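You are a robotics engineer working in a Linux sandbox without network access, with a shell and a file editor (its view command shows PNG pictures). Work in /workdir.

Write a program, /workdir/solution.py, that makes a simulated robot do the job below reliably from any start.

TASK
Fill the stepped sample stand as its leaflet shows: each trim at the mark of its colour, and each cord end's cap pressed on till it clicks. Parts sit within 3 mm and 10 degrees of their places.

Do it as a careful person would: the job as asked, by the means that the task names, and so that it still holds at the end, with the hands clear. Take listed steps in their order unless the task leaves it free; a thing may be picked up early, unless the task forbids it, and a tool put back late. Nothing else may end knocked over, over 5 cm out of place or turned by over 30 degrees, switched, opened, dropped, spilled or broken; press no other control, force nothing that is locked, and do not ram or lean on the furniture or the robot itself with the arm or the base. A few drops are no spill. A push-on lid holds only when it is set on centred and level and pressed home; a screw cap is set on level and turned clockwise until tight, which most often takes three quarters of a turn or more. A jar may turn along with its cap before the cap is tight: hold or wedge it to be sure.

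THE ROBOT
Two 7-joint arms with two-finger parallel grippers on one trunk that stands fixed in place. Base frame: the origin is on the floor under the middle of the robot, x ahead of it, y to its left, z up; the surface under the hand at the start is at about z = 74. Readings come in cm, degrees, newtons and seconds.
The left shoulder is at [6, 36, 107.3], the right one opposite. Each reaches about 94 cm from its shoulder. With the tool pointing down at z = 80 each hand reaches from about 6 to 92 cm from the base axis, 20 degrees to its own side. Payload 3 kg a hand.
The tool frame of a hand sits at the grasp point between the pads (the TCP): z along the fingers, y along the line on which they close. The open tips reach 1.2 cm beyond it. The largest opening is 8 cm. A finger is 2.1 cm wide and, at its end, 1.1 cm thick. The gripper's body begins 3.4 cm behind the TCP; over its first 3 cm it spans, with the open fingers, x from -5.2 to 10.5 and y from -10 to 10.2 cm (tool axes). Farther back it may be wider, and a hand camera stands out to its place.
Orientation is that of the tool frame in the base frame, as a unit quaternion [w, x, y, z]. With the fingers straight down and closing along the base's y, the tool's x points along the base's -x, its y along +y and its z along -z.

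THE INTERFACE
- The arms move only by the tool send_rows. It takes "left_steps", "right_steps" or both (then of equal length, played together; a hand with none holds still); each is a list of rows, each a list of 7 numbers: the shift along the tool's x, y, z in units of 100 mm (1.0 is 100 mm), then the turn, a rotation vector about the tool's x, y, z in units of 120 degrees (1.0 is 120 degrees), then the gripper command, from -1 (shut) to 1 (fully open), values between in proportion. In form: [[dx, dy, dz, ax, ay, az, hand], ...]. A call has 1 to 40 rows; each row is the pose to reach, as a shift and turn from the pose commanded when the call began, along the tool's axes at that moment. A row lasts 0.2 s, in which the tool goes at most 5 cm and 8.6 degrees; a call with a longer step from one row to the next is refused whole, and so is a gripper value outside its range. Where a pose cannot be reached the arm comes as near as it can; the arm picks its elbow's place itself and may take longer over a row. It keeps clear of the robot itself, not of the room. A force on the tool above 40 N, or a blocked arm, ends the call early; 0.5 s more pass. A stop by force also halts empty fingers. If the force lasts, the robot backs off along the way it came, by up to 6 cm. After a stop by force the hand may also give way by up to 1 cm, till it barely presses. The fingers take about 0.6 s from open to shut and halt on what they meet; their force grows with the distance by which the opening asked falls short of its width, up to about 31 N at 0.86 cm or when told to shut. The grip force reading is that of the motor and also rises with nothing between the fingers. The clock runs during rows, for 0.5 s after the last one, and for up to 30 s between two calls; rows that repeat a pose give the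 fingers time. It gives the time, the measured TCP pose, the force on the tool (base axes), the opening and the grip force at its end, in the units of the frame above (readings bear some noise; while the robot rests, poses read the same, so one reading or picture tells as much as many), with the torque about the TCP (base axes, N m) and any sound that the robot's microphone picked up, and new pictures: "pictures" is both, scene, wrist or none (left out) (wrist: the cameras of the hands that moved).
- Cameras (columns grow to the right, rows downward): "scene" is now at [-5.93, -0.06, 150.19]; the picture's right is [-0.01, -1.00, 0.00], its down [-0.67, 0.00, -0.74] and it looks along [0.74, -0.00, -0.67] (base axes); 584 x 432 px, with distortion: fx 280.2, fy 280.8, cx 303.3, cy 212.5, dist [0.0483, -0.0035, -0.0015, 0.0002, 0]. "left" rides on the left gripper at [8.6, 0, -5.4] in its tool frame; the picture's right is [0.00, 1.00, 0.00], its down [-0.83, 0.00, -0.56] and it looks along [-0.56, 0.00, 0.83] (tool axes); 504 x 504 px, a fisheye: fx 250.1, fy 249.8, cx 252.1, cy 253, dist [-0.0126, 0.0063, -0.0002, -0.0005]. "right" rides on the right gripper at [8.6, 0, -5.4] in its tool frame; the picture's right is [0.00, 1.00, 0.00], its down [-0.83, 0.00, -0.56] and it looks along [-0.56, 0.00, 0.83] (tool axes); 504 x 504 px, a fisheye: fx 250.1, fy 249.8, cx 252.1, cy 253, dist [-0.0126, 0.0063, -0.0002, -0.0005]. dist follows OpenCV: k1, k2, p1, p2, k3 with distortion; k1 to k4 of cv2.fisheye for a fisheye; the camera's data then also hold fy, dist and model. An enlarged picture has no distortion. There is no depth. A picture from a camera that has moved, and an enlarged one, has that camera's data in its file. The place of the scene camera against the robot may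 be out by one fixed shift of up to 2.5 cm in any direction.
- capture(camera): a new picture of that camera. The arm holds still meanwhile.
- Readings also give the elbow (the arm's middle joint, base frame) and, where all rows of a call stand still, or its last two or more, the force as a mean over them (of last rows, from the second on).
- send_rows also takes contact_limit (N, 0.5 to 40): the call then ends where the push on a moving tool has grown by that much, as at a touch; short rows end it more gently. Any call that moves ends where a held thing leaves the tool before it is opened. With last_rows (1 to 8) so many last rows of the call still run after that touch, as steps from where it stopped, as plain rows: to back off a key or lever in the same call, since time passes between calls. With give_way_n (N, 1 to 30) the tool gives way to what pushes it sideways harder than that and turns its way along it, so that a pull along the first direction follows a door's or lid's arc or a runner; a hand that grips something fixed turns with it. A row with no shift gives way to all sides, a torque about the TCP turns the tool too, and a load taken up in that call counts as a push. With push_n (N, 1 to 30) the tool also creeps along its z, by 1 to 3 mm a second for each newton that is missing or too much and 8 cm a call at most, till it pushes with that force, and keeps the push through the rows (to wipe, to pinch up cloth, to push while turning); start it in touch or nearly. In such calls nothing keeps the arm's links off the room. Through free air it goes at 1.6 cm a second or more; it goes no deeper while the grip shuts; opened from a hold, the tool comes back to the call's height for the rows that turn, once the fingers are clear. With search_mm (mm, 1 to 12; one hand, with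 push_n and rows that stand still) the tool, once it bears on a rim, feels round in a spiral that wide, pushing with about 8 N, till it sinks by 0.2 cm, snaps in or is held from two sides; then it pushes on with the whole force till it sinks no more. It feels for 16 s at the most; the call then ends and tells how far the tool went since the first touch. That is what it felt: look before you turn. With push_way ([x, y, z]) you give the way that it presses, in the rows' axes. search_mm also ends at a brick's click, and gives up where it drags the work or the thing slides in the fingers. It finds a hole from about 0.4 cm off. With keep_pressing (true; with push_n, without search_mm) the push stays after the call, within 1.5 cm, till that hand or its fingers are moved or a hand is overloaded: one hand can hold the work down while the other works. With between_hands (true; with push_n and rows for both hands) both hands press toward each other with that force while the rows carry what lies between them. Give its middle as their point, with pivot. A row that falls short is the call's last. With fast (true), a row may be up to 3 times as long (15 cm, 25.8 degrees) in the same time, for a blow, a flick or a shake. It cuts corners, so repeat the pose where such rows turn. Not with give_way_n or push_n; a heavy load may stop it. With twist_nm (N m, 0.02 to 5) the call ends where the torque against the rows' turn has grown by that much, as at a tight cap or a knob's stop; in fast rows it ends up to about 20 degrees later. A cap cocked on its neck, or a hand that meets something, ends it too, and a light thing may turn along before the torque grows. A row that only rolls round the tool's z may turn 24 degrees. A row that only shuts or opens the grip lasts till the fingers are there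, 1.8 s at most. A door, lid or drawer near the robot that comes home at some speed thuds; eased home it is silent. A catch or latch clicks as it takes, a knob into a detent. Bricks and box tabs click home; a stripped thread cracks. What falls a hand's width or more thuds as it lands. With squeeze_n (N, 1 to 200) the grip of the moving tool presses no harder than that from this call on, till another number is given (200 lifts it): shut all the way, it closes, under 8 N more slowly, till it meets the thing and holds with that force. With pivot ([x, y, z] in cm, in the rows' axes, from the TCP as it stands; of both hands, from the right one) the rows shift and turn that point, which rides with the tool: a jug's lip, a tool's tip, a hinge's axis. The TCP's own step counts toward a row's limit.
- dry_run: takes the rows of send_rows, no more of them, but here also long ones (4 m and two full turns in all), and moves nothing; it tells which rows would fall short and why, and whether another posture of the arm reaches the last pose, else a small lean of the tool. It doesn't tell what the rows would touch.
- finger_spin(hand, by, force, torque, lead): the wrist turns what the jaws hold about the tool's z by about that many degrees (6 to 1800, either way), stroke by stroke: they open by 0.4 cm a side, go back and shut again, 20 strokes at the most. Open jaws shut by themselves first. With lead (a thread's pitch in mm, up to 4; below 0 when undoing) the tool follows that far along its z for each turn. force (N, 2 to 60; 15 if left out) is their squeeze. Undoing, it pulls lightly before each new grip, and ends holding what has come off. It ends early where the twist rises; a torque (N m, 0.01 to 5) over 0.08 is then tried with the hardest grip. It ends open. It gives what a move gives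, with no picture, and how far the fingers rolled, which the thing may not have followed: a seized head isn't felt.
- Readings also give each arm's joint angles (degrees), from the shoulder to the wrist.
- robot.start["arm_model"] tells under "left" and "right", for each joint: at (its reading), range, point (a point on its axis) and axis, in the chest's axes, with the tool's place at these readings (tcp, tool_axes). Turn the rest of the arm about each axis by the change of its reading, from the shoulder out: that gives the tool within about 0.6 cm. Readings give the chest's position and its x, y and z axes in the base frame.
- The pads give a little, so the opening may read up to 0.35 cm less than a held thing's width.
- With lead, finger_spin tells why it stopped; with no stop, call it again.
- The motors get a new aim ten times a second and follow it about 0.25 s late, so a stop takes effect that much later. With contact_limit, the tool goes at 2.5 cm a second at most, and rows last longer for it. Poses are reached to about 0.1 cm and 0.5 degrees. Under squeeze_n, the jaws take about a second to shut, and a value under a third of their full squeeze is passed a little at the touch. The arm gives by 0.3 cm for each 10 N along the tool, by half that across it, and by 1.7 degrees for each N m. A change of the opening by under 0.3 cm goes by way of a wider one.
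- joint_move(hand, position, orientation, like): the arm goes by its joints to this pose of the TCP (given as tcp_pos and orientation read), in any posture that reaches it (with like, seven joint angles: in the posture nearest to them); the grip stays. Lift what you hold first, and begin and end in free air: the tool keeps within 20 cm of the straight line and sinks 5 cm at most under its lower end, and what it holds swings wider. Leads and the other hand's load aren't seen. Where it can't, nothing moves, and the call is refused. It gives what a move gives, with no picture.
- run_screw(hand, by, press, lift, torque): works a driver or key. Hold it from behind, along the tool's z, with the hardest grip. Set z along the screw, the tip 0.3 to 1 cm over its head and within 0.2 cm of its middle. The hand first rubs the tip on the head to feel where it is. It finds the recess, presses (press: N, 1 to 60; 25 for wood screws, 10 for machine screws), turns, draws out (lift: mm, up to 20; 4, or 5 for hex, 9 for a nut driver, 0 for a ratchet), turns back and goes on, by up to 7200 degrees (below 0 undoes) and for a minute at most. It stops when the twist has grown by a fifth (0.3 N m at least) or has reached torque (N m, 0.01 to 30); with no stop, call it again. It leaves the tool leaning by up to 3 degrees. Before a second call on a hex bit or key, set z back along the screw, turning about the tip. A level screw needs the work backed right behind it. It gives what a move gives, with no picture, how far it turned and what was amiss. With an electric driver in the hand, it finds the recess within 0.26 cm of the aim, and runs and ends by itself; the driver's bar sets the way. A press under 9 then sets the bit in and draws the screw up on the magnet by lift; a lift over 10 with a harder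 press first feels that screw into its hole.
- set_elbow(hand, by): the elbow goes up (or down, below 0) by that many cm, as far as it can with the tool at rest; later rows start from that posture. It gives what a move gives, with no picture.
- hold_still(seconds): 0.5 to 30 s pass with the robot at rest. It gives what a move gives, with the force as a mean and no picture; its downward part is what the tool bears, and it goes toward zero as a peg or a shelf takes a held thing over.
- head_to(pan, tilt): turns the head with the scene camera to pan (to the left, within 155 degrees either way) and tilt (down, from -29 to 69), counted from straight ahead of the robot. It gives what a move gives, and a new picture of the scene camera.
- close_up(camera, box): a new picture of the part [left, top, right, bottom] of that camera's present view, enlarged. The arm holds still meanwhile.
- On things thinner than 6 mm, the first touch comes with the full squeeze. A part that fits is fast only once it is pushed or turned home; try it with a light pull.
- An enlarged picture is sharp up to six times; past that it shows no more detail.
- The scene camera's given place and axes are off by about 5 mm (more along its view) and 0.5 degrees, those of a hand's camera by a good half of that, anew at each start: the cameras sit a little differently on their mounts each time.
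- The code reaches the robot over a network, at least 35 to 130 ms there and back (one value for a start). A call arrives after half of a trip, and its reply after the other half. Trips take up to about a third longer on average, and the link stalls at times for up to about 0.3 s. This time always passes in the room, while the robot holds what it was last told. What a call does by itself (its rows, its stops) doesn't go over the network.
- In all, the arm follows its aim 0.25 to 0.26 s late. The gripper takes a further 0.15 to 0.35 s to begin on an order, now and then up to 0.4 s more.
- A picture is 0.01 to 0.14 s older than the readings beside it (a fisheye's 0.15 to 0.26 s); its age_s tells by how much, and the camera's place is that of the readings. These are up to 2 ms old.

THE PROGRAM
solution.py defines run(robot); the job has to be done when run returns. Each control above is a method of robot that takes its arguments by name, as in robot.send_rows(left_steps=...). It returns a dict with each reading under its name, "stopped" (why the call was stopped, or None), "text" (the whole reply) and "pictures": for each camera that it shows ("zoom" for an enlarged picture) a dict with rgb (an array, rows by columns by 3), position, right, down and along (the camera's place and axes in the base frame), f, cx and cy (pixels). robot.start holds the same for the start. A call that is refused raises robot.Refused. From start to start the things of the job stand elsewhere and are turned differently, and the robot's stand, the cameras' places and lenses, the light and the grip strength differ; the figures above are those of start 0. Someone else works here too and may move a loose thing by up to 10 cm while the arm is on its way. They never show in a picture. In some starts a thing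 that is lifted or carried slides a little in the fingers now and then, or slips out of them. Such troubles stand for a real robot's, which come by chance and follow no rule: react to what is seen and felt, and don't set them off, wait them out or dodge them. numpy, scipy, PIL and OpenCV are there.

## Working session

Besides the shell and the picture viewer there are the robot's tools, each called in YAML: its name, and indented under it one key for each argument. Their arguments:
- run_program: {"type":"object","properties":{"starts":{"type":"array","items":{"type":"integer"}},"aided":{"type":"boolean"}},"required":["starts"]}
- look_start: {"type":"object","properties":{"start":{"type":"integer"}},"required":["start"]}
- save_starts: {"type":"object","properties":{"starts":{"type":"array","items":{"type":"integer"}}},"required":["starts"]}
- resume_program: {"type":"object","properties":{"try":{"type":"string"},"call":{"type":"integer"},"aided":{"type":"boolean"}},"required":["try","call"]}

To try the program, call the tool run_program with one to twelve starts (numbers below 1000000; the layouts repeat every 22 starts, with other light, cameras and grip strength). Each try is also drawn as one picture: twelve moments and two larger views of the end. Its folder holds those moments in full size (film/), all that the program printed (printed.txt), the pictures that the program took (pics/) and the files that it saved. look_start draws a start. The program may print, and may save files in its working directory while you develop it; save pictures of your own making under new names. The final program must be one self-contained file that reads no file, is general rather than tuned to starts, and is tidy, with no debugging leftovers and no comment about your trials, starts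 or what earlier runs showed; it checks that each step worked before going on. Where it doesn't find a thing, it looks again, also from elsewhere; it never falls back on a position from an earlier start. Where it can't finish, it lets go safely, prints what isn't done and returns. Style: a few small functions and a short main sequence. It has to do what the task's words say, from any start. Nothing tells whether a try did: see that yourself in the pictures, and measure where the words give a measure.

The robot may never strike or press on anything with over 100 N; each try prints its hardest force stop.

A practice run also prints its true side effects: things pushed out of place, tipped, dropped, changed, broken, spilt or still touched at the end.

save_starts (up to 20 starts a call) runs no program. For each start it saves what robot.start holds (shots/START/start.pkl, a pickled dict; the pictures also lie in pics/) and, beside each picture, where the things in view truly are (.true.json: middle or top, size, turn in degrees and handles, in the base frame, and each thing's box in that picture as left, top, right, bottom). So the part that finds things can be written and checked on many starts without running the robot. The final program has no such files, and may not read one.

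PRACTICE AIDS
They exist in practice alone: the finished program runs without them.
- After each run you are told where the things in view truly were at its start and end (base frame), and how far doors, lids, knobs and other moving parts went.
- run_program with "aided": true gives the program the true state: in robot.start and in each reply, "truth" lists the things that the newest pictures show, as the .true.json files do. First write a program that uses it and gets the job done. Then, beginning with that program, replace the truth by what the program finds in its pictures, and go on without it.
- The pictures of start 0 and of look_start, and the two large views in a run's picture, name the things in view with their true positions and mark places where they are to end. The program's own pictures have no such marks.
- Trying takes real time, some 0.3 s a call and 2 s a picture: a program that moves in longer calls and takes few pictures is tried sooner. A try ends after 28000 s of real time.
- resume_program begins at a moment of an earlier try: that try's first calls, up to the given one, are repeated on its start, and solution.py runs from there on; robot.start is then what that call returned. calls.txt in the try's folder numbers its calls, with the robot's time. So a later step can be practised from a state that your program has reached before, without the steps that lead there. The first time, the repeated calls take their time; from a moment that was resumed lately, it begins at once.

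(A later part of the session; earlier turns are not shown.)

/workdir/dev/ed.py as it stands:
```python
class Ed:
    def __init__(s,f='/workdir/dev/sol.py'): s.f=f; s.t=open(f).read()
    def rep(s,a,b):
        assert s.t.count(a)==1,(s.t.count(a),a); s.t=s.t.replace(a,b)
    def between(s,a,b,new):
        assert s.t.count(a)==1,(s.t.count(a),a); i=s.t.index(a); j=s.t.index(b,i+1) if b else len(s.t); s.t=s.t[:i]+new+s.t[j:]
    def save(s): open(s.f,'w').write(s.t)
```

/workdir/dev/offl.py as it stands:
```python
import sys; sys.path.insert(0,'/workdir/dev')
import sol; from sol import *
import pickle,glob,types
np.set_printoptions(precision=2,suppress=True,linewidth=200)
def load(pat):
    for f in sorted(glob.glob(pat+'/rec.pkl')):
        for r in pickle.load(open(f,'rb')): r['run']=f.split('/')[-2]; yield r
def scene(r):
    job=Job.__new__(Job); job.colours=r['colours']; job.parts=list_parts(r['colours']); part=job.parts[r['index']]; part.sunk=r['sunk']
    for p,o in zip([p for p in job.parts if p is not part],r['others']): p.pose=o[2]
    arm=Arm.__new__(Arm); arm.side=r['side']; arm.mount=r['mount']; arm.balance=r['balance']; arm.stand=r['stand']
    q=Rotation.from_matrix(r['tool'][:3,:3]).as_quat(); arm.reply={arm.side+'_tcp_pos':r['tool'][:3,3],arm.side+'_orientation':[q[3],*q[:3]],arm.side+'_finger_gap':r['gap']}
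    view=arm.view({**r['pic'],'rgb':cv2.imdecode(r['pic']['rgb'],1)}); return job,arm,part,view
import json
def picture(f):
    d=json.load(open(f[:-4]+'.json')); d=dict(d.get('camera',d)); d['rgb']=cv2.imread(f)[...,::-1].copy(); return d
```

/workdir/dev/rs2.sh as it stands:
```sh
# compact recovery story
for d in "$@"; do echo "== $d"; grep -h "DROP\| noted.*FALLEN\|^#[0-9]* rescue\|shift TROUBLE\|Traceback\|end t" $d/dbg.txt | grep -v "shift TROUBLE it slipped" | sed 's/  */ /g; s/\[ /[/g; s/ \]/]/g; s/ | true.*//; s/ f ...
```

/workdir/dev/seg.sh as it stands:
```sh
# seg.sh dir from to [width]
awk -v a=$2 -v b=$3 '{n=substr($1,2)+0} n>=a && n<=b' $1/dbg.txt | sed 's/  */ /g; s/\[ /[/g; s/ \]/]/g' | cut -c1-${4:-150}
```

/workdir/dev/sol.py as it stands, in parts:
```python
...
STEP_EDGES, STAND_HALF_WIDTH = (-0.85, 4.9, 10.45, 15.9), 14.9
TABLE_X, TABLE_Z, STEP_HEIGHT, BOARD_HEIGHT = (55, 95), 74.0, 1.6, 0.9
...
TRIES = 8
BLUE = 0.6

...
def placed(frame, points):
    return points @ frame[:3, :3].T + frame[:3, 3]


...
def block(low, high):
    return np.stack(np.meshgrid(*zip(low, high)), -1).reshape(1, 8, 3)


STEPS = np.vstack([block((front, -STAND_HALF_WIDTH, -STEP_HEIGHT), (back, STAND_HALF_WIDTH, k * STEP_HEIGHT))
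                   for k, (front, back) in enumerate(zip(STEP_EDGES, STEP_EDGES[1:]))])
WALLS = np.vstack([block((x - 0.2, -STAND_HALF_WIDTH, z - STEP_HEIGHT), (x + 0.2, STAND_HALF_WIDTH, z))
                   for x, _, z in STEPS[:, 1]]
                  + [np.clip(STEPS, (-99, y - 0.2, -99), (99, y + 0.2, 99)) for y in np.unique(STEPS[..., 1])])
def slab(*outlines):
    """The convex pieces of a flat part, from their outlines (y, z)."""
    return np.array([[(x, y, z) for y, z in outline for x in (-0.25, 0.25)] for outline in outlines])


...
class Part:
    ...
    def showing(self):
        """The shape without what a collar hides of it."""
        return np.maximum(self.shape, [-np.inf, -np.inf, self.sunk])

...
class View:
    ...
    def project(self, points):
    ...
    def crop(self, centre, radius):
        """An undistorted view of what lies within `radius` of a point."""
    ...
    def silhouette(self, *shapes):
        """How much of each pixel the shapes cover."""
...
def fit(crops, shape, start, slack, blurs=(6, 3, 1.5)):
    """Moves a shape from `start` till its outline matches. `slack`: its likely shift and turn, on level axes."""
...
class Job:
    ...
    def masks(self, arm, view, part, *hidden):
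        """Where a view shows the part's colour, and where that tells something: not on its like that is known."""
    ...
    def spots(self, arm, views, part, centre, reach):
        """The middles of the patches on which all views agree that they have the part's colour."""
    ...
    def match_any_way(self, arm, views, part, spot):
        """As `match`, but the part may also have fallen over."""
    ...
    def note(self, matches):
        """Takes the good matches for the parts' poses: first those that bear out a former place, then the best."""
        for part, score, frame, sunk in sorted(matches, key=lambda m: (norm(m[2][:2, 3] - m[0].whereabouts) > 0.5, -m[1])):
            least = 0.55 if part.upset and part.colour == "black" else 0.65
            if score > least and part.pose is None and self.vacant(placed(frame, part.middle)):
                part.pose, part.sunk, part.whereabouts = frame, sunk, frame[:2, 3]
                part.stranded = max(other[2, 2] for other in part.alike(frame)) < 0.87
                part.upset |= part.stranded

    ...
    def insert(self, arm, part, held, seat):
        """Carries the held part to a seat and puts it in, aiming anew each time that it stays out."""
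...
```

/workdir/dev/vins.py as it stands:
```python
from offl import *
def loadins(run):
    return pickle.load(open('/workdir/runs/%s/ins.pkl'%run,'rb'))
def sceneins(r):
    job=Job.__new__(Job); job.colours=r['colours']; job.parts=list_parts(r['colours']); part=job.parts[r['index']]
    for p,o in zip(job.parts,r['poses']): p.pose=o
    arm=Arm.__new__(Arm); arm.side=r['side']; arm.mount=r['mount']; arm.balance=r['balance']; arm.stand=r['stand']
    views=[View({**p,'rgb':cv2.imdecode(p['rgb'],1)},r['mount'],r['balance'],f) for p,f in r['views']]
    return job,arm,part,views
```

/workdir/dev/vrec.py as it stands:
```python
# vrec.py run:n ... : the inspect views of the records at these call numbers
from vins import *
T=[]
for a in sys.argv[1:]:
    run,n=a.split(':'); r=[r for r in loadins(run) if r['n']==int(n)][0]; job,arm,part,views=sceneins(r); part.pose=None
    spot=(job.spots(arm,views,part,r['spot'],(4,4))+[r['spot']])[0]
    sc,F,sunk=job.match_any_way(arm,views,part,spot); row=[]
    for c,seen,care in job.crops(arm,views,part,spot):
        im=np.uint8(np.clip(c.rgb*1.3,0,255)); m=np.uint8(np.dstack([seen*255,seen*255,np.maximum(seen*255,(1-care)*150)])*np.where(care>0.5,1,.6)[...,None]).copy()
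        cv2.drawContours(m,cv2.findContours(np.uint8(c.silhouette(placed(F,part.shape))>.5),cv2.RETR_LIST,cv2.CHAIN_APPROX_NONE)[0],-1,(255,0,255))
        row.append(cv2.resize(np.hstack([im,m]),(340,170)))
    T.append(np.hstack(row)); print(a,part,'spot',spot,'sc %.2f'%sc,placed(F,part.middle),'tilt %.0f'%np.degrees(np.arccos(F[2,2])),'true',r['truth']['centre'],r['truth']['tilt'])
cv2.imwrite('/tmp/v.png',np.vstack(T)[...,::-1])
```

View /tmp/v.png

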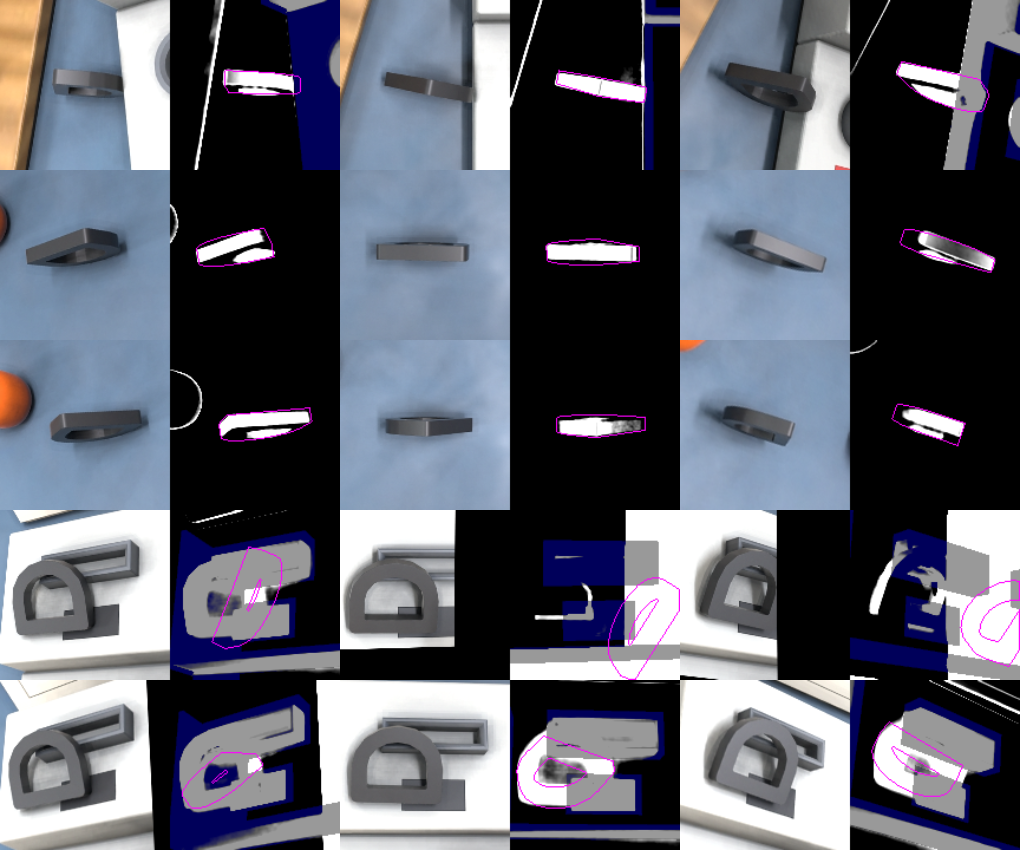

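```bash
cd /workdir && sh dev/seg.sh runs/028_start8 155 166 200 | head -5; cat > /tmp/t.py <<'EOF'
import sys; sys.path.insert(0,'/workdir/dev')
from vins import *
for run in('027_start0','028_start5','028_start7'):
  for r in [r for r in loadins(run) if r['index']==0 and r['r'][0]>.57 and norm(placed(r['r'][1],np.array([0,0,1.27]))-r['truth']['centre'])<.25][:3]:
    job,arm,part,views=sceneins(r); I=[];O=[]
    for v in views:
        c=v.crop(r['spot'],3); m=c.silhouette(placed(r['r'][1],part.shape)); rgb=cv2.GaussianBlur(c.rgb,(0,0),.7)
        I.append(rgb[cv2.erode(m,np.ones((5,5)))>.9]); O.append(rgb[(cv2.dilate(m,np.ones((31,31)))>.5)&(cv2.dilate(m,np.ones((9,9)))<.1)])
    for n,P in(('in',np.vstack(I)),('out',np.vstack(O))):
        V=P.max(1); b=(P[:,2]-P[:,0])/(V+5); print(n,'V',np.percentile(V,[2,50,98]).round(),'b',np.percentile(b,[2,10,50,90,98]),end=' | ')
    print(run,r['n'])
EOF
python3 /tmp/t.py
```

```text
#166 survey black D-ring [83 9] 9 t 253.3
in V [ 26.  72. 174.] b [-0.    0.02  0.04  0.06  0.19] | out V [ 39. 109. 174.] b [-0.02 -0.    0.25  0.31  0.32] | 027_start0 193
in V [28. 73. 85.] b [0.03 0.03 0.05 0.07 0.17] | out V [ 85. 112. 125.] b [0.23 0.24 0.28 0.31 0.32] | 027_start0 312
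in V [13. 43. 98.] b [-0.01  0.02  0.05  0.21  0.24] | out V [ 48. 123. 166.] b [-0.65  0.    0.03  0.28  0.62] | 027_start0 426
in V [ 23.  49. 122.] b [-0.09 -0.07  0.03  0.14  0.22] | out V [ 34. 122. 224.] b [-0.14 -0.01  0.22  0.29  0.31] | 028_start5 84
in V [ 24.  51. 105.] b [-0.09 -0.07  0.02  0.11  0.17] | out V [ 37. 123. 211.] b [-0.01 -0.01  0.22  0.29  0.31] | 028_start5 189
in V [26. 58. 95.] b [-0.01  0.03  0.08  0.22  0.28] | out V [ 95. 138. 156.] b [0.23 0.24 0.27 0.3  0.3 ] | 028_start5 604
in V [ 22.  66. 156.] b [-0.5  -0.26  0.03  0.07  0.14] | out V [ 79. 150. 205.] b [-0.5  -0.48 -0.36 -0.26  0.09] | 028_start7 122
in V [ 19.  62. 155.] b [-0.5  -0.28  0.03  0.07  0.14] | out V [ 74. 143. 205.] b [-0.5  -0.48 -0.36 -0.26  0.1 ] | 028_start7 201
in V [ 22.  67. 144.] b [-0.47 -0.28  0.03  0.07  0.13] | out V [ 80. 151. 193.] b [-0.5  -0.48 -0.36 -0.27  0.1 ] | 028_start7 267
```

```bash
cd /workdir && cat > dev/tblack.py <<'EOF'
import os; os.environ['OMP_NUM_THREADS']='1'
from offl import *
from multiprocessing import Pool
def one(r):
    job,arm,part,view=scene(r); g=r['guess']; c=placed(g,part.showing().mean((0,1))); crop=view.crop(c,part.width/2+1.3)
    F,sc=fit([job.masks(arm,crop,part)],part.showing(),g,r['slack']); return r['tag'],r['slack'][5],sc,*(np.array(r['truth']['centre'])-placed(F,part.middle))
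if __name__=='__main__':
    L=[r for r in load('/workdir/runs/02[38]_*') if r['colour']=='black' and r['truth'] and r['truth']['tilt']<8 and norm(r['truth']['centre']-r['guess'][:3,3])<2]
    R=Pool(2).map(one,L)
    for key in sorted({r[:2] for r in R}):
        A=np.array([r[2:] for r in R if r[:2]==key]); print(key,len(A),'sc %.2f min %.2f'%(A[:,0].mean(),A[:,0].min()),A[:,1:].mean(0),A[:,1:].std(0),abs(A[:,1:]-A[:,1:].mean(0)).max(0))
EOF
sed -i 's/^BLUE = 0.6$/BLUE = 0.0/' dev/sol.py; python3 dev/tblack.py; sed -i 's/^BLUE = 0.0$/BLUE = 0.6/' dev/sol.py; cat > /tmp/e.py <<'EOF'
import sys; sys.path.insert(0,'/workdir/dev')
from ed import Ed
e=Ed()
e.between('WALLS = np.vstack(','def slab(','''RISERS = np.vstack([block((x - 0.2, y, z - STEP_HEIGHT), (x + 0.2, -y, z)) for x, y, z in STEPS[:, 1]])
FLANK = np.maximum(STEPS, (-np.inf, STAND_HALF_WIDTH - 0.2, -np.inf))


''')
e.rep('''            known += [view.fingers, placed(arm.stand, WALLS)]
''','''            aside = placed(inv(arm.stand), view.eye)[1] / (STAND_HALF_WIDTH - 1)
            flanks = [FLANK * (1, side, 1) for side in (-1, 1) if side * aside > 1]
            known += [view.fingers] + [placed(arm.stand, shaded) for shaded in (RISERS, *flanks)]
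''')
e.rep('''        image = self.rgb if image is None else image
        return cv2.remap(image, np.float32(self.project(points)), None, cv2.INTER_LINEAR)''','''        """The colours at these points, or the values of an image that goes with the picture."""
        image, outside = (self.rgb, (160, 160, 160)) if image is None else (image, 0)
        return cv2.remap(image, np.float32(self.project(points)), None, cv2.INTER_LINEAR, borderValue=outside)''')
e.rep("(0.14 - (blue - red) / (value + 5)) / 0.06,","(0.075 - (blue - red) / usual) / 0.03,")
e.rep('''        for spot in self.spots(arm, views, wanted, spot, (4, 4))[:1]:
            self.note([(part, *self.match_any_way(arm, views, part, spot)) for part in self.parts
                       if part.pose is None and part.colour == wanted.colour])
''','''        spot = [*self.spots(arm, views, wanted, spot, (4, 4)), spot][0]
        self.note([(part, *self.match_any_way(arm, views, part, spot)) for part in self.parts
                   if part.pose is None and part.colour == wanted.colour])
''')
e.save()
EOF
python3 /tmp/e.py; python3 dev/tblack.py; rm -f /tmp/v.png; python3 dev/vrec.py 028_start5:84 028_start5:408 028_start5:604 028_start6:1258 028_start6:1469
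```

```text
('held', 1) 17 sc 0.84 min 0.48 [0.11 0.   0.18] [0.06 0.04 0.08] [0.13 0.08 0.23]
('look', np.int64(10)) 36 sc 0.83 min 0.80 [0.   0.02 0.09] [0.05 0.07 0.04] [0.13 0.14 0.13]
('look', np.int64(20)) 22 sc 0.86 min 0.70 [-0.01  0.02  0.09] [0.06 0.04 0.03] [0.11 0.1  0.05]
('held', 1) 17 sc 0.87 min 0.55 [0.11 0.   0.18] [0.06 0.04 0.08] [0.13 0.08 0.23]
('look', np.int64(10)) 36 sc 0.84 min 0.81 [0.   0.02 0.09] [0.05 0.07 0.04] [0.14 0.15 0.13]
('look', np.int64(20)) 22 sc 0.87 min 0.70 [-0.01  0.02  0.09] [0.06 0.04 0.03] [0.11 0.1  0.05]
028_start5:84 black D-ring spot [77.59 18.58 75.08] sc 0.77 [77.5  18.06 75.25] tilt 124 true [77.6, 18.1, 75.4] 125
028_start5:408 black D-ring spot [67.87 10.2  75.45] sc 0.65 [67.94 10.2  75.16] tilt 172 true [68.0, 10.1, 75.3] 170
028_start5:604 black D-ring spot [68.02 10.65 75.45] sc 0.72 [68.02 10.72 75.36] tilt 128 true [68.1, 10.7, 75.4] 127
028_start6:1258 black D-ring spot [87.01 14.99 78.98] sc 0.78 [87.61 14.06 79.21] tilt 66 true [87.6, 14.0, 79.5] 67
028_start6:1469 black D-ring spot [87.02 15.01 78.96] sc 0.74 [87.61 14.05 79.33] tilt 70 true [87.6, 14.0, 79.5] 67
```

View /tmp/v.png

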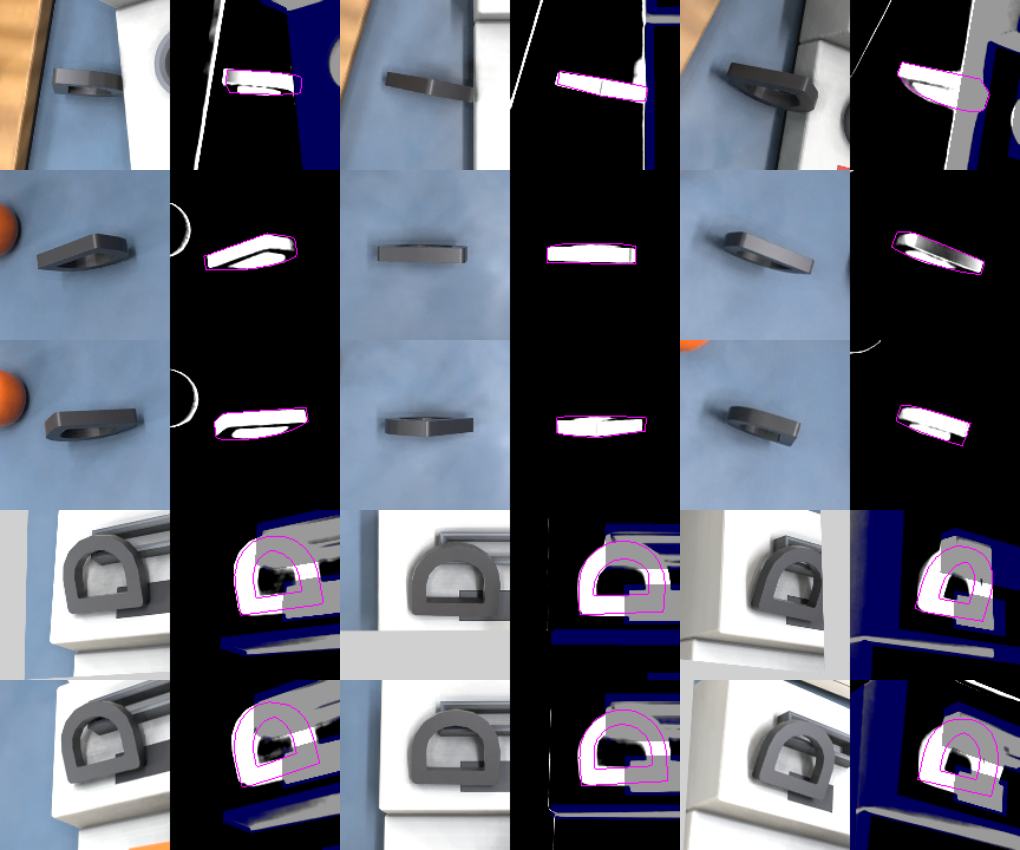

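```bash
cd /workdir && sed -i 's/least = 0.55 if part.upset/least = 0.6 if part.upset/' dev/sol.py; for a in "3 orange.slider" "6 blue.D-ring" "7 blue.D-ring"; do set -- $a; echo == $a; grep -h "$2\|shift TROUBLE" runs/028_start$1/dbg.txt | grep "DROP $2\|anyway 3 $2\|rescue $2\|route $2\|SETDOWN $2\|TROUBLE [^i]\|TROUBLE it is" | sed 's/  */ /g; s/\[ /[/g; s/ \]/]/g; s/'$2' //; s/ az .* | true-fit/ |/; s/ yaw.*//; s/ from .* to / to /; s/ t [0-9.]*$//; s/shift TROUBLE/!!/' | cut -c1-90 | head -21; done
```

```text
== 3 orange.slider
#349 !! stopped in row 7 (left hand): the held thing left the tool; the commanded pose is 
#373 route 0.93 left span 3.5 pitch 24 cam +1 to [8.2 9. 1.6] up 1.0 -0
#386 DROP 1.00 [83.63 10.7 81.9]
#406 anyway 3 0.93 [81.48 10.05 77.8] tilt 76 | [0.02 -0.05 0.1] tilt 103
#418 rescue 0.11 left span 3.5 pitch 59 cam +1 to [5.25 -0. 1.6] up 1.0 -0
#440 SETDOWN [80.22 1.75 78.56] tilt 5 | [-0.02 -0.05 0.14] tilt 4
#460 anyway 3 0.92 [78.03 1.97 76.23] tilt 89 | [-0.03 0.03 0.07] tilt 90
#460 rescue -0.15 right span 4.5 pitch 73 cam +1 to [-7. 4. -1.35] up 0.0 180
#475 !! the fingers did not get round it
#498 anyway 3 0.92 [78.38 1.8 76.2] tilt 88 | [-0.08 -0. 0.] tilt 90
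#498 rescue -0.23 left span 3.5 pitch 59 cam +1 to [5.25 0. 1.6] up 1.0 -0
#509 !! the fingers did not get round it
#530 anyway 3 0.92 [78.38 1.8 76.2] tilt 88 | [-0.08 -0. -0.] tilt 90
#530 rescue -0.53 left span 3.5 pitch 59 cam +1 to [5.25 0. 1.6] up 1.0 -0
#541 !! the fingers did not get round it
#562 anyway 3 0.92 [78.39 1.81 76.21] tilt 88 | [-0.09 -0.01 -0.01] tilt 90
#562 rescue -0.63 left span 4.5 pitch 107 cam +1 to [-7. 6. -1.35] up 0.0 180
#570 !! the fingers did not get round it
#588 anyway 3 0.91 [78.38 1.8 76.21] tilt 88 | [-0.08 0. -0.01] tilt 90
#588 rescue -0.69 right span 4.1 pitch 90 cam +1 to [-7. 6. -1.35] up 0.0 180
#602 !! the fingers did not get round it
== 6 blue.D-ring
#463 route 0.37 left span 4.2 pitch 32 cam +1 to [8.2 0.6 1.6] up 1.0 0
#475 DROP 0.43 [82.33 19.61 85.5]
#501 anyway 3 0.88 [87.87 27.09 74.35] tilt 90 | [0.03 0.01 -0.15] tilt 90
#507 rescue 0.58 left span 4.4 pitch 73 cam +1 to [-7. 6. -1.35] up 0.0 180
#514 !! it is no longer where it was
#535 anyway 3 0.87 [89.34 35.46 74.32] tilt 90 | [0.06 0.04 -0.12] tilt 90
#541 rescue 0.70 left span 3.1 pitch 90 cam -0 to [-10. -4. -1.35] up 0.0 180
#551 !! the fingers did not get round it
#569 anyway 3 0.88 [89.88 38.75 74.35] tilt 90 | [0.02 0.05 -0.15] tilt 90
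#575 rescue 0.69 left span 3.1 pitch 90 cam -0 to [-10. -4. -1.35] up 0.0 180
#587 SETDOWN [63.52 -2.24 74.35] tilt 90 | [0.08 0.04 -0.05] tilt 90
#610 anyway 3 0.89 [63.53 -2.25 74.35] tilt 91 | [0.07 0.05 -0.15] tilt 90
#610 rescue 0.82 right span 4.4 pitch 90 cam +1 to [-7. 6. -1.35] up 0.0 180
#627 SETDOWN [66.6 7.84 74.26] tilt 90 | [-0. -0.24 0.04] tilt 89
#652 anyway 3 0.89 [66.49 7.55 74.35] tilt 90 | [0.01 0.05 -0.15] tilt 90
#652 rescue 0.28 left span 4.2 pitch 59 cam +1 to [10.8 0. 3.2] up 1.0 0
#671 !! stopped in row 9 (left hand): the held thing left the tool; the commanded pose is 
#697 anyway 3 0.75 [92.8 -13.09 74.29] tilt 90 | [-0. -0.01 -0.09] tilt 90
#705 rescue -inf left span 4.2 pitch 59 cam +1 to [10.8 0. 3.2] up 1.0 0
#705 !! no hand can get at it
#725 anyway 3 0.75 [92.82 -13.12 74.26] tilt 89 | [-0.02 0.02 -0.06] tilt 90
== 7 blue.D-ring
#104 !! the fingers did not get round it
#169 route 0.44 left span 4.2 pitch 30 cam +1 to [8.2 0.6 1.6] up 1.0 -0
#181 DROP 0.88 [83.71 5.5 85.6]
#219 anyway 3 0.88 [83.81 5.56 79.8] tilt 58 | [-0.01 0.04 -0.] tilt 61
#235 rescue 0.11 right span 4.0 pitch 74 cam +1 to [-10. 0. -1.35] up 0.0 180
#247 !! the fingers did not get round it
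#285 anyway 3 0.92 [84.89 5.47 78.44] tilt 141 | [0.11 0.03 0.06] tilt 141
#291 rescue -0.03 left span 4.2 pitch 90 cam -1 to [-10. -0. -1.35] up 0.0 180
#303 SETDOWN [63.42 1.63 74.24] tilt 90 | [0.08 0.07 0.06] tilt 90
#323 anyway 3 0.88 [63.48 1.63 74.28] tilt 90 | [0.02 0.07 -0.08] tilt 90
#407 rescue 0.28 left span 4.2 pitch 59 cam +1 to [10.8 0. 3.2] up 1.0 0
#416 !! it is no longer where it was
#437 anyway 3 0.90 [59.47 -3.97 74.24] tilt 90 | [0.03 0.07 -0.04] tilt 90
#437 rescue 0.28 right span 4.2 pitch 59 cam +1 to [10.8 0. 3.2] up 1.0 0
#461 SETDOWN [85.88 1.8 80.66] tilt 3 | [0.02 0. -0.36] tilt 2
#483 anyway 3 0.88 [85.78 1.69 80.27] tilt 0 | [0.02 0.11 0.03] tilt 0
#483 route 0.43 right span 4.2 pitch 52 cam +1 to [13.7 -2.4 3.2] up 1.0 0
```

```bash
cd /workdir && python3 - <<'EOF'
import glob,re,numpy as np
vec=lambda s:np.array([float(v) for v in s.split()])
print('perches (est tilt, true tilt, outcome):')
for f in sorted(glob.glob('runs/02[478]_*/dbg.txt')):
    L=open(f).read().splitlines()
    for i,l in enumerate(L):
        if 'SETDOWN' in l and (m:=re.search(r'SETDOWN (\w+ \S+) \[(.*?)\] tilt (\d+) az (\S+).*true-fit \[(.*?)\] tilt (\d+)',l)) and vec(m[2])[0]>73.5 and vec(m[2])[2]>76:
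            nx=next((k for k in L[i:] if ' noted '+m[1] in k),'')
            print('%s %s/%d%s'%(m[1].split()[1][:2],m[3],min(int(m[6]),180-int(m[6])),'F' if 'FALLEN' in nx else ''),end='; ')
print()
for f in sorted(glob.glob('runs/02[378]_*/dbg.txt')):
    L=open(f).read().splitlines(); ev=[]; part=''; c=0
    for i,l in enumerate(L):
        if ' route ' in l or ' rescue ' in l: part=' '.join(l.split()[2:4])+' '+l.split()[5][0]
        if '   held ' in l or '   look ' in l: pass
        if 'LOWER' in l:
            d=next((vec(re.search(r'\[(.*?)\]',k)[1]) for k in L[i:i+8] if ' stand [' in k),None)
            if d is not None and abs(d[:2]).max()>.17: ev.append('%s %s %s F%s%s'%(l.split()[0],part,d[:2],re.search(r'F \[(.*?)\]',l)[1].split(),' S' if 'ch:' in l or "[' [" in l else ''))
    if ev: print(f[5:16],*ev,sep='\n   ')
EOF
```

```text
perches (est tilt, true tilt, outcome):
sl 2/2; sl 3/3; be 1/1; ca 0/1; sl 4/3F; be 1/2; sl 5/4; sl 2/2; sl 3/3; sl 3/3; D- 2/0; sl 2/3; D- 1/1; sl 6/4; be 0/2; D- 2/2; D- 4/3; sl 3/2; be 1/2; sl 1/1; D- 1/2; D- 2/2; sl 5/4F; sl 5/5; be 0/4; sl 2/1; D- 3/2; sl 1/2; ca 0/3; sl 1/2; be 0/1; 
023_start27
   #92 green D-ring l [-0.22  0.36] F['-1.2', '-0.9', '8.7']
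   #142 red D-ring l [-0.32  0.05] F['0.9', '-0.3', '7.2']
023_start30
   #188 blue D-ring r [-0.5 -0.3] F['9.3', '-1.5', '7.4'] S
   #284 blue bell r [-0.04 -0.19] F['0.1', '0.9', '0.9']
023_start34
   #188 blue D-ring r [-0.33 -0.09] F['0.', '-1.1', '1.5']
028_start2/
   #220 blue D-ring r [-0.24 -0.03] F['-11.2', '-3.9', '9.3']
028_start8/
   #465 red D-ring l [-0.22  0.04] F['-8.', '0.3', '9.7']
   #629 yellow slider l [-0.14  0.21] F['7.8', '12.2', '8.7']
```

```bash
cd /workdir; ls; ls dev; wc -l dev/sol.py; sed -n 1,330p dev/sol.py
```

```text
dev
pics
runs
shots
solution.py
start0
__pycache__
base.py
dbg.py
ed.py
exp1.py
exp2.py
exp3.py
exp4.py
exp5.py
mk.sh
mont.py
offl.py
rs.sh
rs2.sh
see.py
seg.sh
sol.py
sol_v1.py
sol_v2.py
sol_v3.py
sol_v4.py
sol_v5.py
summ.py
survey.py
tblack.py
tcal.py
tcap.py
tcover.py
tcross.py
tcross2.py
tcross3.py
tgap.py
thome.py
tins.py
tplan.py
twall.py
vfail.py
vins.py
vmask.py
vrec.py
1070 dev/sol.py
"""Fills the stepped sample stand: D-rings, sliders, bells, caps and beads, each at the mark of its colour.

Lengths are in cm and angles in degrees. A pose is a 4 x 4 matrix. A part's own frame has its origin at
the foot, z up, and y along the width on which the fingers close.
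"""
from contextlib import suppress

import cv2
import numpy as np
from numpy.linalg import inv, norm
from scipy import ndimage
from scipy.optimize import least_squares
from scipy.spatial.transform import Rotation

# The stand's frame: x forward, y left, z up, from the middle of its front row of marks.
MARKS = np.array([[11.7, y, 3.2] for y in (11.0, 4.6, -2.4, -10.0)] + [[6.2, y, 1.6] for y in (9.0, 0.6, -8.4)]
                 + [[0.0, y, 0.0] for y in (12.2, 7.4, 2.6, -2.6, -7.4, -12.2)])
STEP_EDGES, STAND_HALF_WIDTH = (-0.85, 4.9, 10.45, 15.9), 14.9
TABLE_X, TABLE_Z, STEP_HEIGHT, BOARD_HEIGHT = (55, 95), 74.0, 1.6, 0.9
# Least and greatest hue, and least saturation.
HUES = {"red": (-14, 9, 0.3), "orange": (10, 23, 0.45), "yellow": (36, 62, 0.38), "green": (90, 175, 0.2),
        "blue": (220, 243, 0.3), "purple": (247, 295, 0.24)}
WOOD = (22, 37, 0.22)
PIXELS = 24  # to the centimetre, in the crops that outlines are fitted to
HOVER, HIGH = 3.8, 95.0  # the hand's height over a grip, and the level at which it is free to swing round
LOOKOUTS = np.array([(72, 31), (72, -27), (68, 2), (68, 16), (68, -12), (83, 9), (83, -7), (86, 31), (86, -27),
                     (70, 50), (70, -44)])
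TRIES = 8
BLUE = 0.6


class Trouble(Exception):
    """A step did not work out."""


# ---------------------------------------------------------------- geometry

def turn(*vector):
    return Rotation.from_rotvec(vector, degrees=True).as_matrix()


def rotvec(frame):
    return Rotation.from_matrix(frame[:3, :3]).as_rotvec(degrees=True)


def pose(position=(0, 0, 0), rotation=np.eye(3)):
    return np.block([[rotation, np.reshape(position, (3, 1))], [np.zeros(3), 1]])


def spun(angle):
    return pose(rotation=turn(0, 0, angle))


def raised(frame, by):
    return pose((0, 0, by)) @ frame


def placed(frame, points):
    return points @ frame[:3, :3].T + frame[:3, 3]


def heading(frame):
    return np.degrees(np.arctan2(-frame[0, 1], frame[1, 1]))


def level(stand, points):
    """The height of the table, or of the stand's step, under the points."""
    x, y, _ = placed(inv(stand), points).T
    return stand[2, 3] + STEP_HEIGHT * (np.searchsorted(STEP_EDGES, x) % 4 * (abs(y) < STAND_HALF_WIDTH) - 1)


def tool(position, yaw=0, pitch=0):
    """A hand that points down, leaning forward by `pitch`, with its camera on the far side."""
    return pose(position, turn(0, 0, yaw) @ turn(0, -pitch, 0) @ np.diag([1, -1, -1]))


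# ---------------------------------------------------------------- the parts

def bar(y0, y1, z0, z1):
    return [(y0, z0), (y1, z0), (y1, z1), (y0, z1)]


def block(low, high):
    return np.stack(np.meshgrid(*zip(low, high)), -1).reshape(1, 8, 3)


STEPS = np.vstack([block((front, -STAND_HALF_WIDTH, -STEP_HEIGHT), (back, STAND_HALF_WIDTH, k * STEP_HEIGHT))
                   for k, (front, back) in enumerate(zip(STEP_EDGES, STEP_EDGES[1:]))])
RISERS = np.vstack([block((x - 0.2, y, z - STEP_HEIGHT), (x + 0.2, -y, z)) for x, y, z in STEPS[:, 1]])
FLANK = np.maximum(STEPS, (-np.inf, STAND_HALF_WIDTH - 0.2, -np.inf))


def slab(*outlines):
    """The convex pieces of a flat part, from their outlines (y, z)."""
    return np.array([[(x, y, z) for y, z in outline for x in (-0.25, 0.25)] for outline in outlines])


def lathe(*profile):
    """The convex pieces of a round part, from its profile (radius, z)."""
    t = np.linspace(0, 2 * np.pi, 20, endpoint=False)
    hoops = [np.c_[r * np.cos(t), r * np.sin(t), z + 0 * t] for r, z in profile]
    return np.array([np.vstack(pair) for pair in zip(hoops, hoops[1:])])


def d_ring(width):
    a, b, t = width / 2, 0.275 + 0.425 * width, np.linspace(0, np.pi, 11)
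    outer, inner = (np.c_[(a - d) * np.cos(t), 1 + (b - d) * np.sin(t)] for d in (0, 0.5))
    return slab(bar(-a, a, 0, 0.5), bar(-a, 0.5 - a, 0, 1), bar(a - 0.5, a, 0, 1),
                *([outer[k], outer[k + 1], inner[k + 1], inner[k]] for k in range(10)))


def slider(width):
    a = width / 2
    return slab(bar(-a, 0.5 - a, 0, 2.9), bar(a - 0.5, a, 0, 2.9), *(bar(-a, a, z, z + 0.5) for z in (0, 1.2, 2.4)))


class Part:
    """`seat` is its place from its mark, and `entry` how far it goes in there. The fingers stay `low` over its foot
    when it stands, and take it by its `waist` when it lies. It is `upset` once it has been lost hold or track of,
    and `stranded` while it lies, or stands hemmed in, so that it cannot go straight home."""

    def __init__(self, kind, shape, mark, colours, seat, entry, low, waist):
        self.kind, self.shape, self.colour, self.home = kind, shape, colours[mark], pose(MARKS[mark] + seat)
        self.entry, self.low, self.waist = entry, low, waist
        self.depth, self.width, self.height = np.ptp(shape, axis=(0, 1))
        self.flat, self.middle = self.depth < 1, np.array([0, 0, self.height / 2])
        self.pose, self.sunk, self.whereabouts = None, 0.0, LOOKOUTS[0 if self.flat else 2 if kind == "bead" else 1]
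        self.on_stand = self.done = self.upset = self.stranded = False
        self.tries, self.past_grips = 0, []

    def __str__(self):
        return f"{self.colour} {self.kind}"

    def showing(self):
        """The shape without what a collar hides of it."""
        return np.maximum(self.shape, [-np.inf, -np.inf, self.sunk])

    def span(self, grip):
        """How far the fingers stand apart in that grip."""
        return np.ptp(self.shape @ grip[:3, 1])

    def upended(self, frame):
        return frame @ pose(2 * self.middle, turn(0, 180, 0))

    def alike(self, frame):
        """The poses in which it looks the same as in that one."""
        ends = [frame] + [self.upended(frame)] * (self.kind in ("slider", "bead"))
        return [end @ spun(angle) for end in ends for angle in np.arange(0, 360, 180 if self.flat else 7.5)]

    def holder(self):
        """Points on the collar or pin that it stands in."""
        x, y = (0.55, self.width / 2 + 0.35) if self.flat else (0.25, 0.25) if self.kind == "bead" else (1.1, 1.1)
        return np.stack(np.meshgrid((-x, 0, x), np.linspace(-y, y, 11), (0, self.entry)), -1).reshape(-1, 3)


def list_parts(colours):
    """All the parts, in the order of the leaflet."""
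    bell = lathe((0.8, 0), (0.8, 0.7), (1.1, 1.55), (1.1, 2.7))
    cap = lathe((0.8, 0), (0.8, 0.5), (1.08, 0.55), (1.08, 1.35), (0.9, 1.65), (0.4, 1.8))
    bead = lathe((0.8, 0), (1.15, 0.6), (1.15, 1.6), (0.8, 2.2))
    return ([Part("D-ring", d_ring(w), k, colours, (2, 0, 0), 0.7, 0.95, 1.0) for k, w in enumerate((3, 3.5, 4.2, 5))]
            + [Part("slider", slider(w), k, colours, (2, 0, 0), 0.7, 1.2, 2.2) for k, w in enumerate((3.5, 4.2, 5), 4)]
            + [Part("bell", bell, k, colours, (2.28, 0, 0), 0.8, 1.35, 2.1) for k in (7, 8, 9)]
            + [Part("cap", cap, k, colours, (2.28, 0, 2.2), 0.5, 1.15, 1.45) for k in (7, 8, 9)]
            + [Part("bead", bead, k, colours, (2.28, 0, 0), 1.65, 0.7, 1.5) for k in (10, 11, 12)])


# ---------------------------------------------------------------- pictures

class View:
    """A picture and its camera, corrected for the camera's seat on the hand and its colour cast."""

    def __init__(self, picture, mount=np.zeros(6), balance=1.0, fingers=None):
        axes = np.array([picture[k] for k in ("right", "down", "along")], float)
        self.picture, self.rgb, self.fingers = picture, np.float32(picture["rgb"] * balance), fingers
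        self.eye = np.array(picture["position"], float) + mount[:3] @ axes
        self.axes = turn(*mount[3:]) @ axes

    def project(self, points):
        c, q = self.picture, (points - self.eye) @ self.axes.T
        if c.get("model") == "fisheye":
            r = np.maximum(np.hypot(q[..., 0], q[..., 1]), 1e-9)
            t = np.arctan2(r, q[..., 2])
            scale = t * np.polyval([*c["dist"][3::-1], 1], t * t) / r
        else:
            scale = 1 / np.maximum(q[..., 2], 1e-3)
        return q[..., :2] * scale[..., None] * [c["f"], c.get("fy", c["f"])] + [c["cx"] - 0.5, c["cy"] - 0.5]

    def sample(self, points, image=None):
        """The colours at these points, or the values of an image that goes with the picture."""
        image, outside = (self.rgb, (160, 160, 160)) if image is None else (image, 0)
        return cv2.remap(image, np.float32(self.project(points)), None, cv2.INTER_LINEAR, borderValue=outside)

    def crop(self, centre, radius):
        """An undistorted view of what lies within `radius` of a point."""
        distance, half = norm(centre - self.eye), int(radius * PIXELS)
        along = (centre - self.eye) / distance
        right = np.cross(self.axes[1], along)
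        right /= norm(right)
        down, steps = np.cross(along, right), (np.arange(-half, half)[:, None] + 0.5) / PIXELS
        return View(dict(rgb=self.sample(centre + steps * right + steps[:, None] * down), position=self.eye,
                         right=right, down=down, along=along, f=distance * PIXELS, cx=half, cy=half),
                    fingers=self.fingers)

    def silhouette(self, *shapes):
        """How much of each pixel the shapes cover."""
        height, width = self.rgb.shape[:2]
        mask = np.zeros((3 * height, 3 * width), np.uint8)
        for shape in shapes:
            for piece in np.int32(np.round(np.clip(self.project(shape), -2000, 2000) * 48 + 16)):
                cv2.fillConvexPoly(mask, cv2.convexHull(piece), 255, cv2.LINE_8, 4)
        return cv2.resize(mask, (width, height), interpolation=cv2.INTER_AREA) / np.float32(255)

    def likeness(self, colour):
        """How much each pixel looks like that colour, from 0 to 1."""
        rgb = cv2.GaussianBlur(self.rgb, (0, 0), 0.7)
        hue, saturation, value = cv2.split(cv2.cvtColor(rgb, cv2.COLOR_RGB2HSV))
        if colour == "black":
            red, green, blue = cv2.split(rgb)
            usual = np.percentile(value + np.maximum(blue - red, 0) * BLUE, 60) + 1
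            margins = [(0.72 - value / usual) / 0.15, (0.17 - (red - blue) / usual) / 0.06,
                       (0.075 - (blue - red) / usual) / 0.03,
                       (0.3 - abs(2 * green - red - blue) / (value + 5)) / 0.1]
        else:
            low, high, least = HUES.get(colour, WOOD)
            hue = (hue + 40) % 360 - 40
            margins = [(hue - low) / 4, (high - hue) / 4, (saturation - least) / 0.1]
        return np.float32(np.clip(0.5 + np.min(margins, 0), 0, 1))


def search_stand(view, guess, reach, swing):
    """The stand's pose near a guess at which its marks are most vivid against their sides."""
    vivid = np.ptp(view.rgb, axis=2) / (view.rgb.max(2) + 20)
    dx, dy = np.meshgrid(np.arange(-reach, reach, 0.25), np.arange(-reach, reach, 0.4))
    shifts, best = np.stack([dx, dy, 0 * dx], -1), (-np.inf, guess)
    for yaw in np.arange(-swing, swing + 0.1, 1.5):
        stand, score = guess @ spun(yaw), 0
        for mark in MARKS:
            middle, *sides = (view.sample(placed(stand, mark + [0, y, 0]) + shifts, vivid) for y in (0, -1.9, 1.9))
            score = score + middle - np.maximum(*sides)
        k = np.unravel_index(score.argmax(), score.shape)
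        if score[k] > best[0]:
            best = (score[k], pose(shifts[k]) @ stand)
    return best[1]


def see_marks(view, stand):
    """The marks that show whole: number -> (pixel of the middle, colour, colour of the stand beside it)."""
    x, y = np.meshgrid(np.linspace(-0.88, 0.88, 45), np.linspace(-1.8, 1.8, 91), indexing="ij")
    grid, found = np.stack([x, y, 0 * x], -1), {}
    for number, mark in enumerate(MARKS):
        points = placed(stand, mark + grid)
        patch = view.sample(points)
        ink, ground = np.median(patch[18:27, 35:56], (0, 1)), np.median(patch[:, [0, -1]], (0, 1))
        contrast = ink - ground
        labels = ndimage.label((patch - ground) @ contrast > contrast @ contrast / 2)[0]
        inside = labels == labels[22, 45]
        size = np.sqrt(12 * grid[inside].var(0))[:2]
        if norm(contrast) > 30 and (np.abs(size - (1.0, 2.14)) < (0.12, 0.17)).all():
            found[number] = (view.project(points[inside].mean(0)), ink, ground)
    return found


def mark_errors(view, stand, found):
    """By how many centimetres, across the view, the marks lie off their places."""
    points = placed(stand, MARKS[list(found)])
    scale = norm(points - view.eye, axis=1, keepdims=True) / view.picture["f"]
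    return (view.project(points) - [mark[0] for mark in found.values()]) * scale


def name_colour(rgb):
    hue, saturation, _ = cv2.cvtColor(np.float32([[rgb]]), cv2.COLOR_RGB2HSV)[0, 0]
    nearest = min(HUES, key=lambda name: abs((hue - np.mean(HUES[name][:2]) + 180) % 360 - 180))
    return nearest if saturation > 0.25 else "black"


def overlap(crops, pieces):
    """How well a shape covers its colour in the crops, from 0 to 1."""
    scores = []
    for view, seen, care in crops:
        mask = view.silhouette(pieces)
        near = cv2.dilate(mask, np.ones((PIXELS, PIXELS)))
        scores.append((mask * seen * care).sum() / ((np.maximum(mask, seen * near) * care).sum() + 50))
    return np.mean(scores)


def offset(crops, pieces):
    """The way from a shape to the coloured patch round it, going by their middles in the crops."""
    slopes, offsets = [], []
    for view, seen, care in crops:
        mask, middle = view.silhouette(pieces), pieces.mean((0, 1))
        patch = seen * cv2.dilate(mask, np.ones((PIXELS, PIXELS)))
        offsets += list(np.subtract(*(ndimage.center_of_mass(m * care + 1e-9)[::-1] for m in (patch, mask))))
        slopes += list((view.project(middle + np.eye(3)) - view.project(middle)).T)
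    return np.linalg.lstsq(slopes, offsets, rcond=None)[0]


def shows_plug(view, top):
    """Whether the cap under a point stands on its head: from above, a dark ring then shows round its plug."""
    radius, angle = np.meshgrid(np.arange(0.3, 1.01, 0.07), np.linspace(0, 2 * np.pi, 36))
    light = view.sample(top + np.stack([radius * np.cos(angle), radius * np.sin(angle), 0 * radius], -1)).sum(2)
    banks = np.minimum(np.maximum.accumulate(light, 1), np.maximum.accumulate(light[:, ::-1], 1)[:, ::-1])
    return np.median((banks - light).max(1)) > 0.1 * light[:, 0].mean()


def fit(crops, shape, start, slack, blurs=(6, 3, 1.5)):
    """Moves a shape from `start` till its outline matches. `slack`: its likely shift and turn, on level axes."""
    free, slack, steps = np.flatnonzero(slack), np.array(slack, float), np.array([0.025, 0.025, 0.025, 1, 1, 1])
    middle = pose(placed(start, shape.mean((0, 1)))) @ spun(heading(start))

    def frame(x):
        return middle @ pose(x[:3], turn(*x[3:])) @ inv(middle) @ start

    def errors(x, blur):
        pieces = placed(frame(x), shape)
        return np.concatenate([cv2.GaussianBlur((view.silhouette(pieces) - seen) * care, (0, 0), blur)[::2, ::2].ravel()
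                               for view, seen, care in crops] + [x[free] / slack[free]])

    x = np.zeros(6)
    for blur in np.repeat(blurs, 3):
        slopes = np.array([errors(x + d, blur) - errors(x - d, blur) for d in np.diag(steps)[free] * blur]).T
        x[free] -= np.linalg.lstsq(slopes, errors(x, blur), rcond=None)[0] * steps[free] * blur * 2
    return frame(x), overlap(crops, placed(frame(x), shape))


def fit_fallen(crops, part, spot):
    """The pose of a part that may lie any way up, and how well that matches."""
    def guess(rotation):
        frame = pose(spot, rotation) @ pose(-part.middle)
        return pose(np.clip(offset(crops, placed(frame, part.shape)), -1, 1)) @ frame
```

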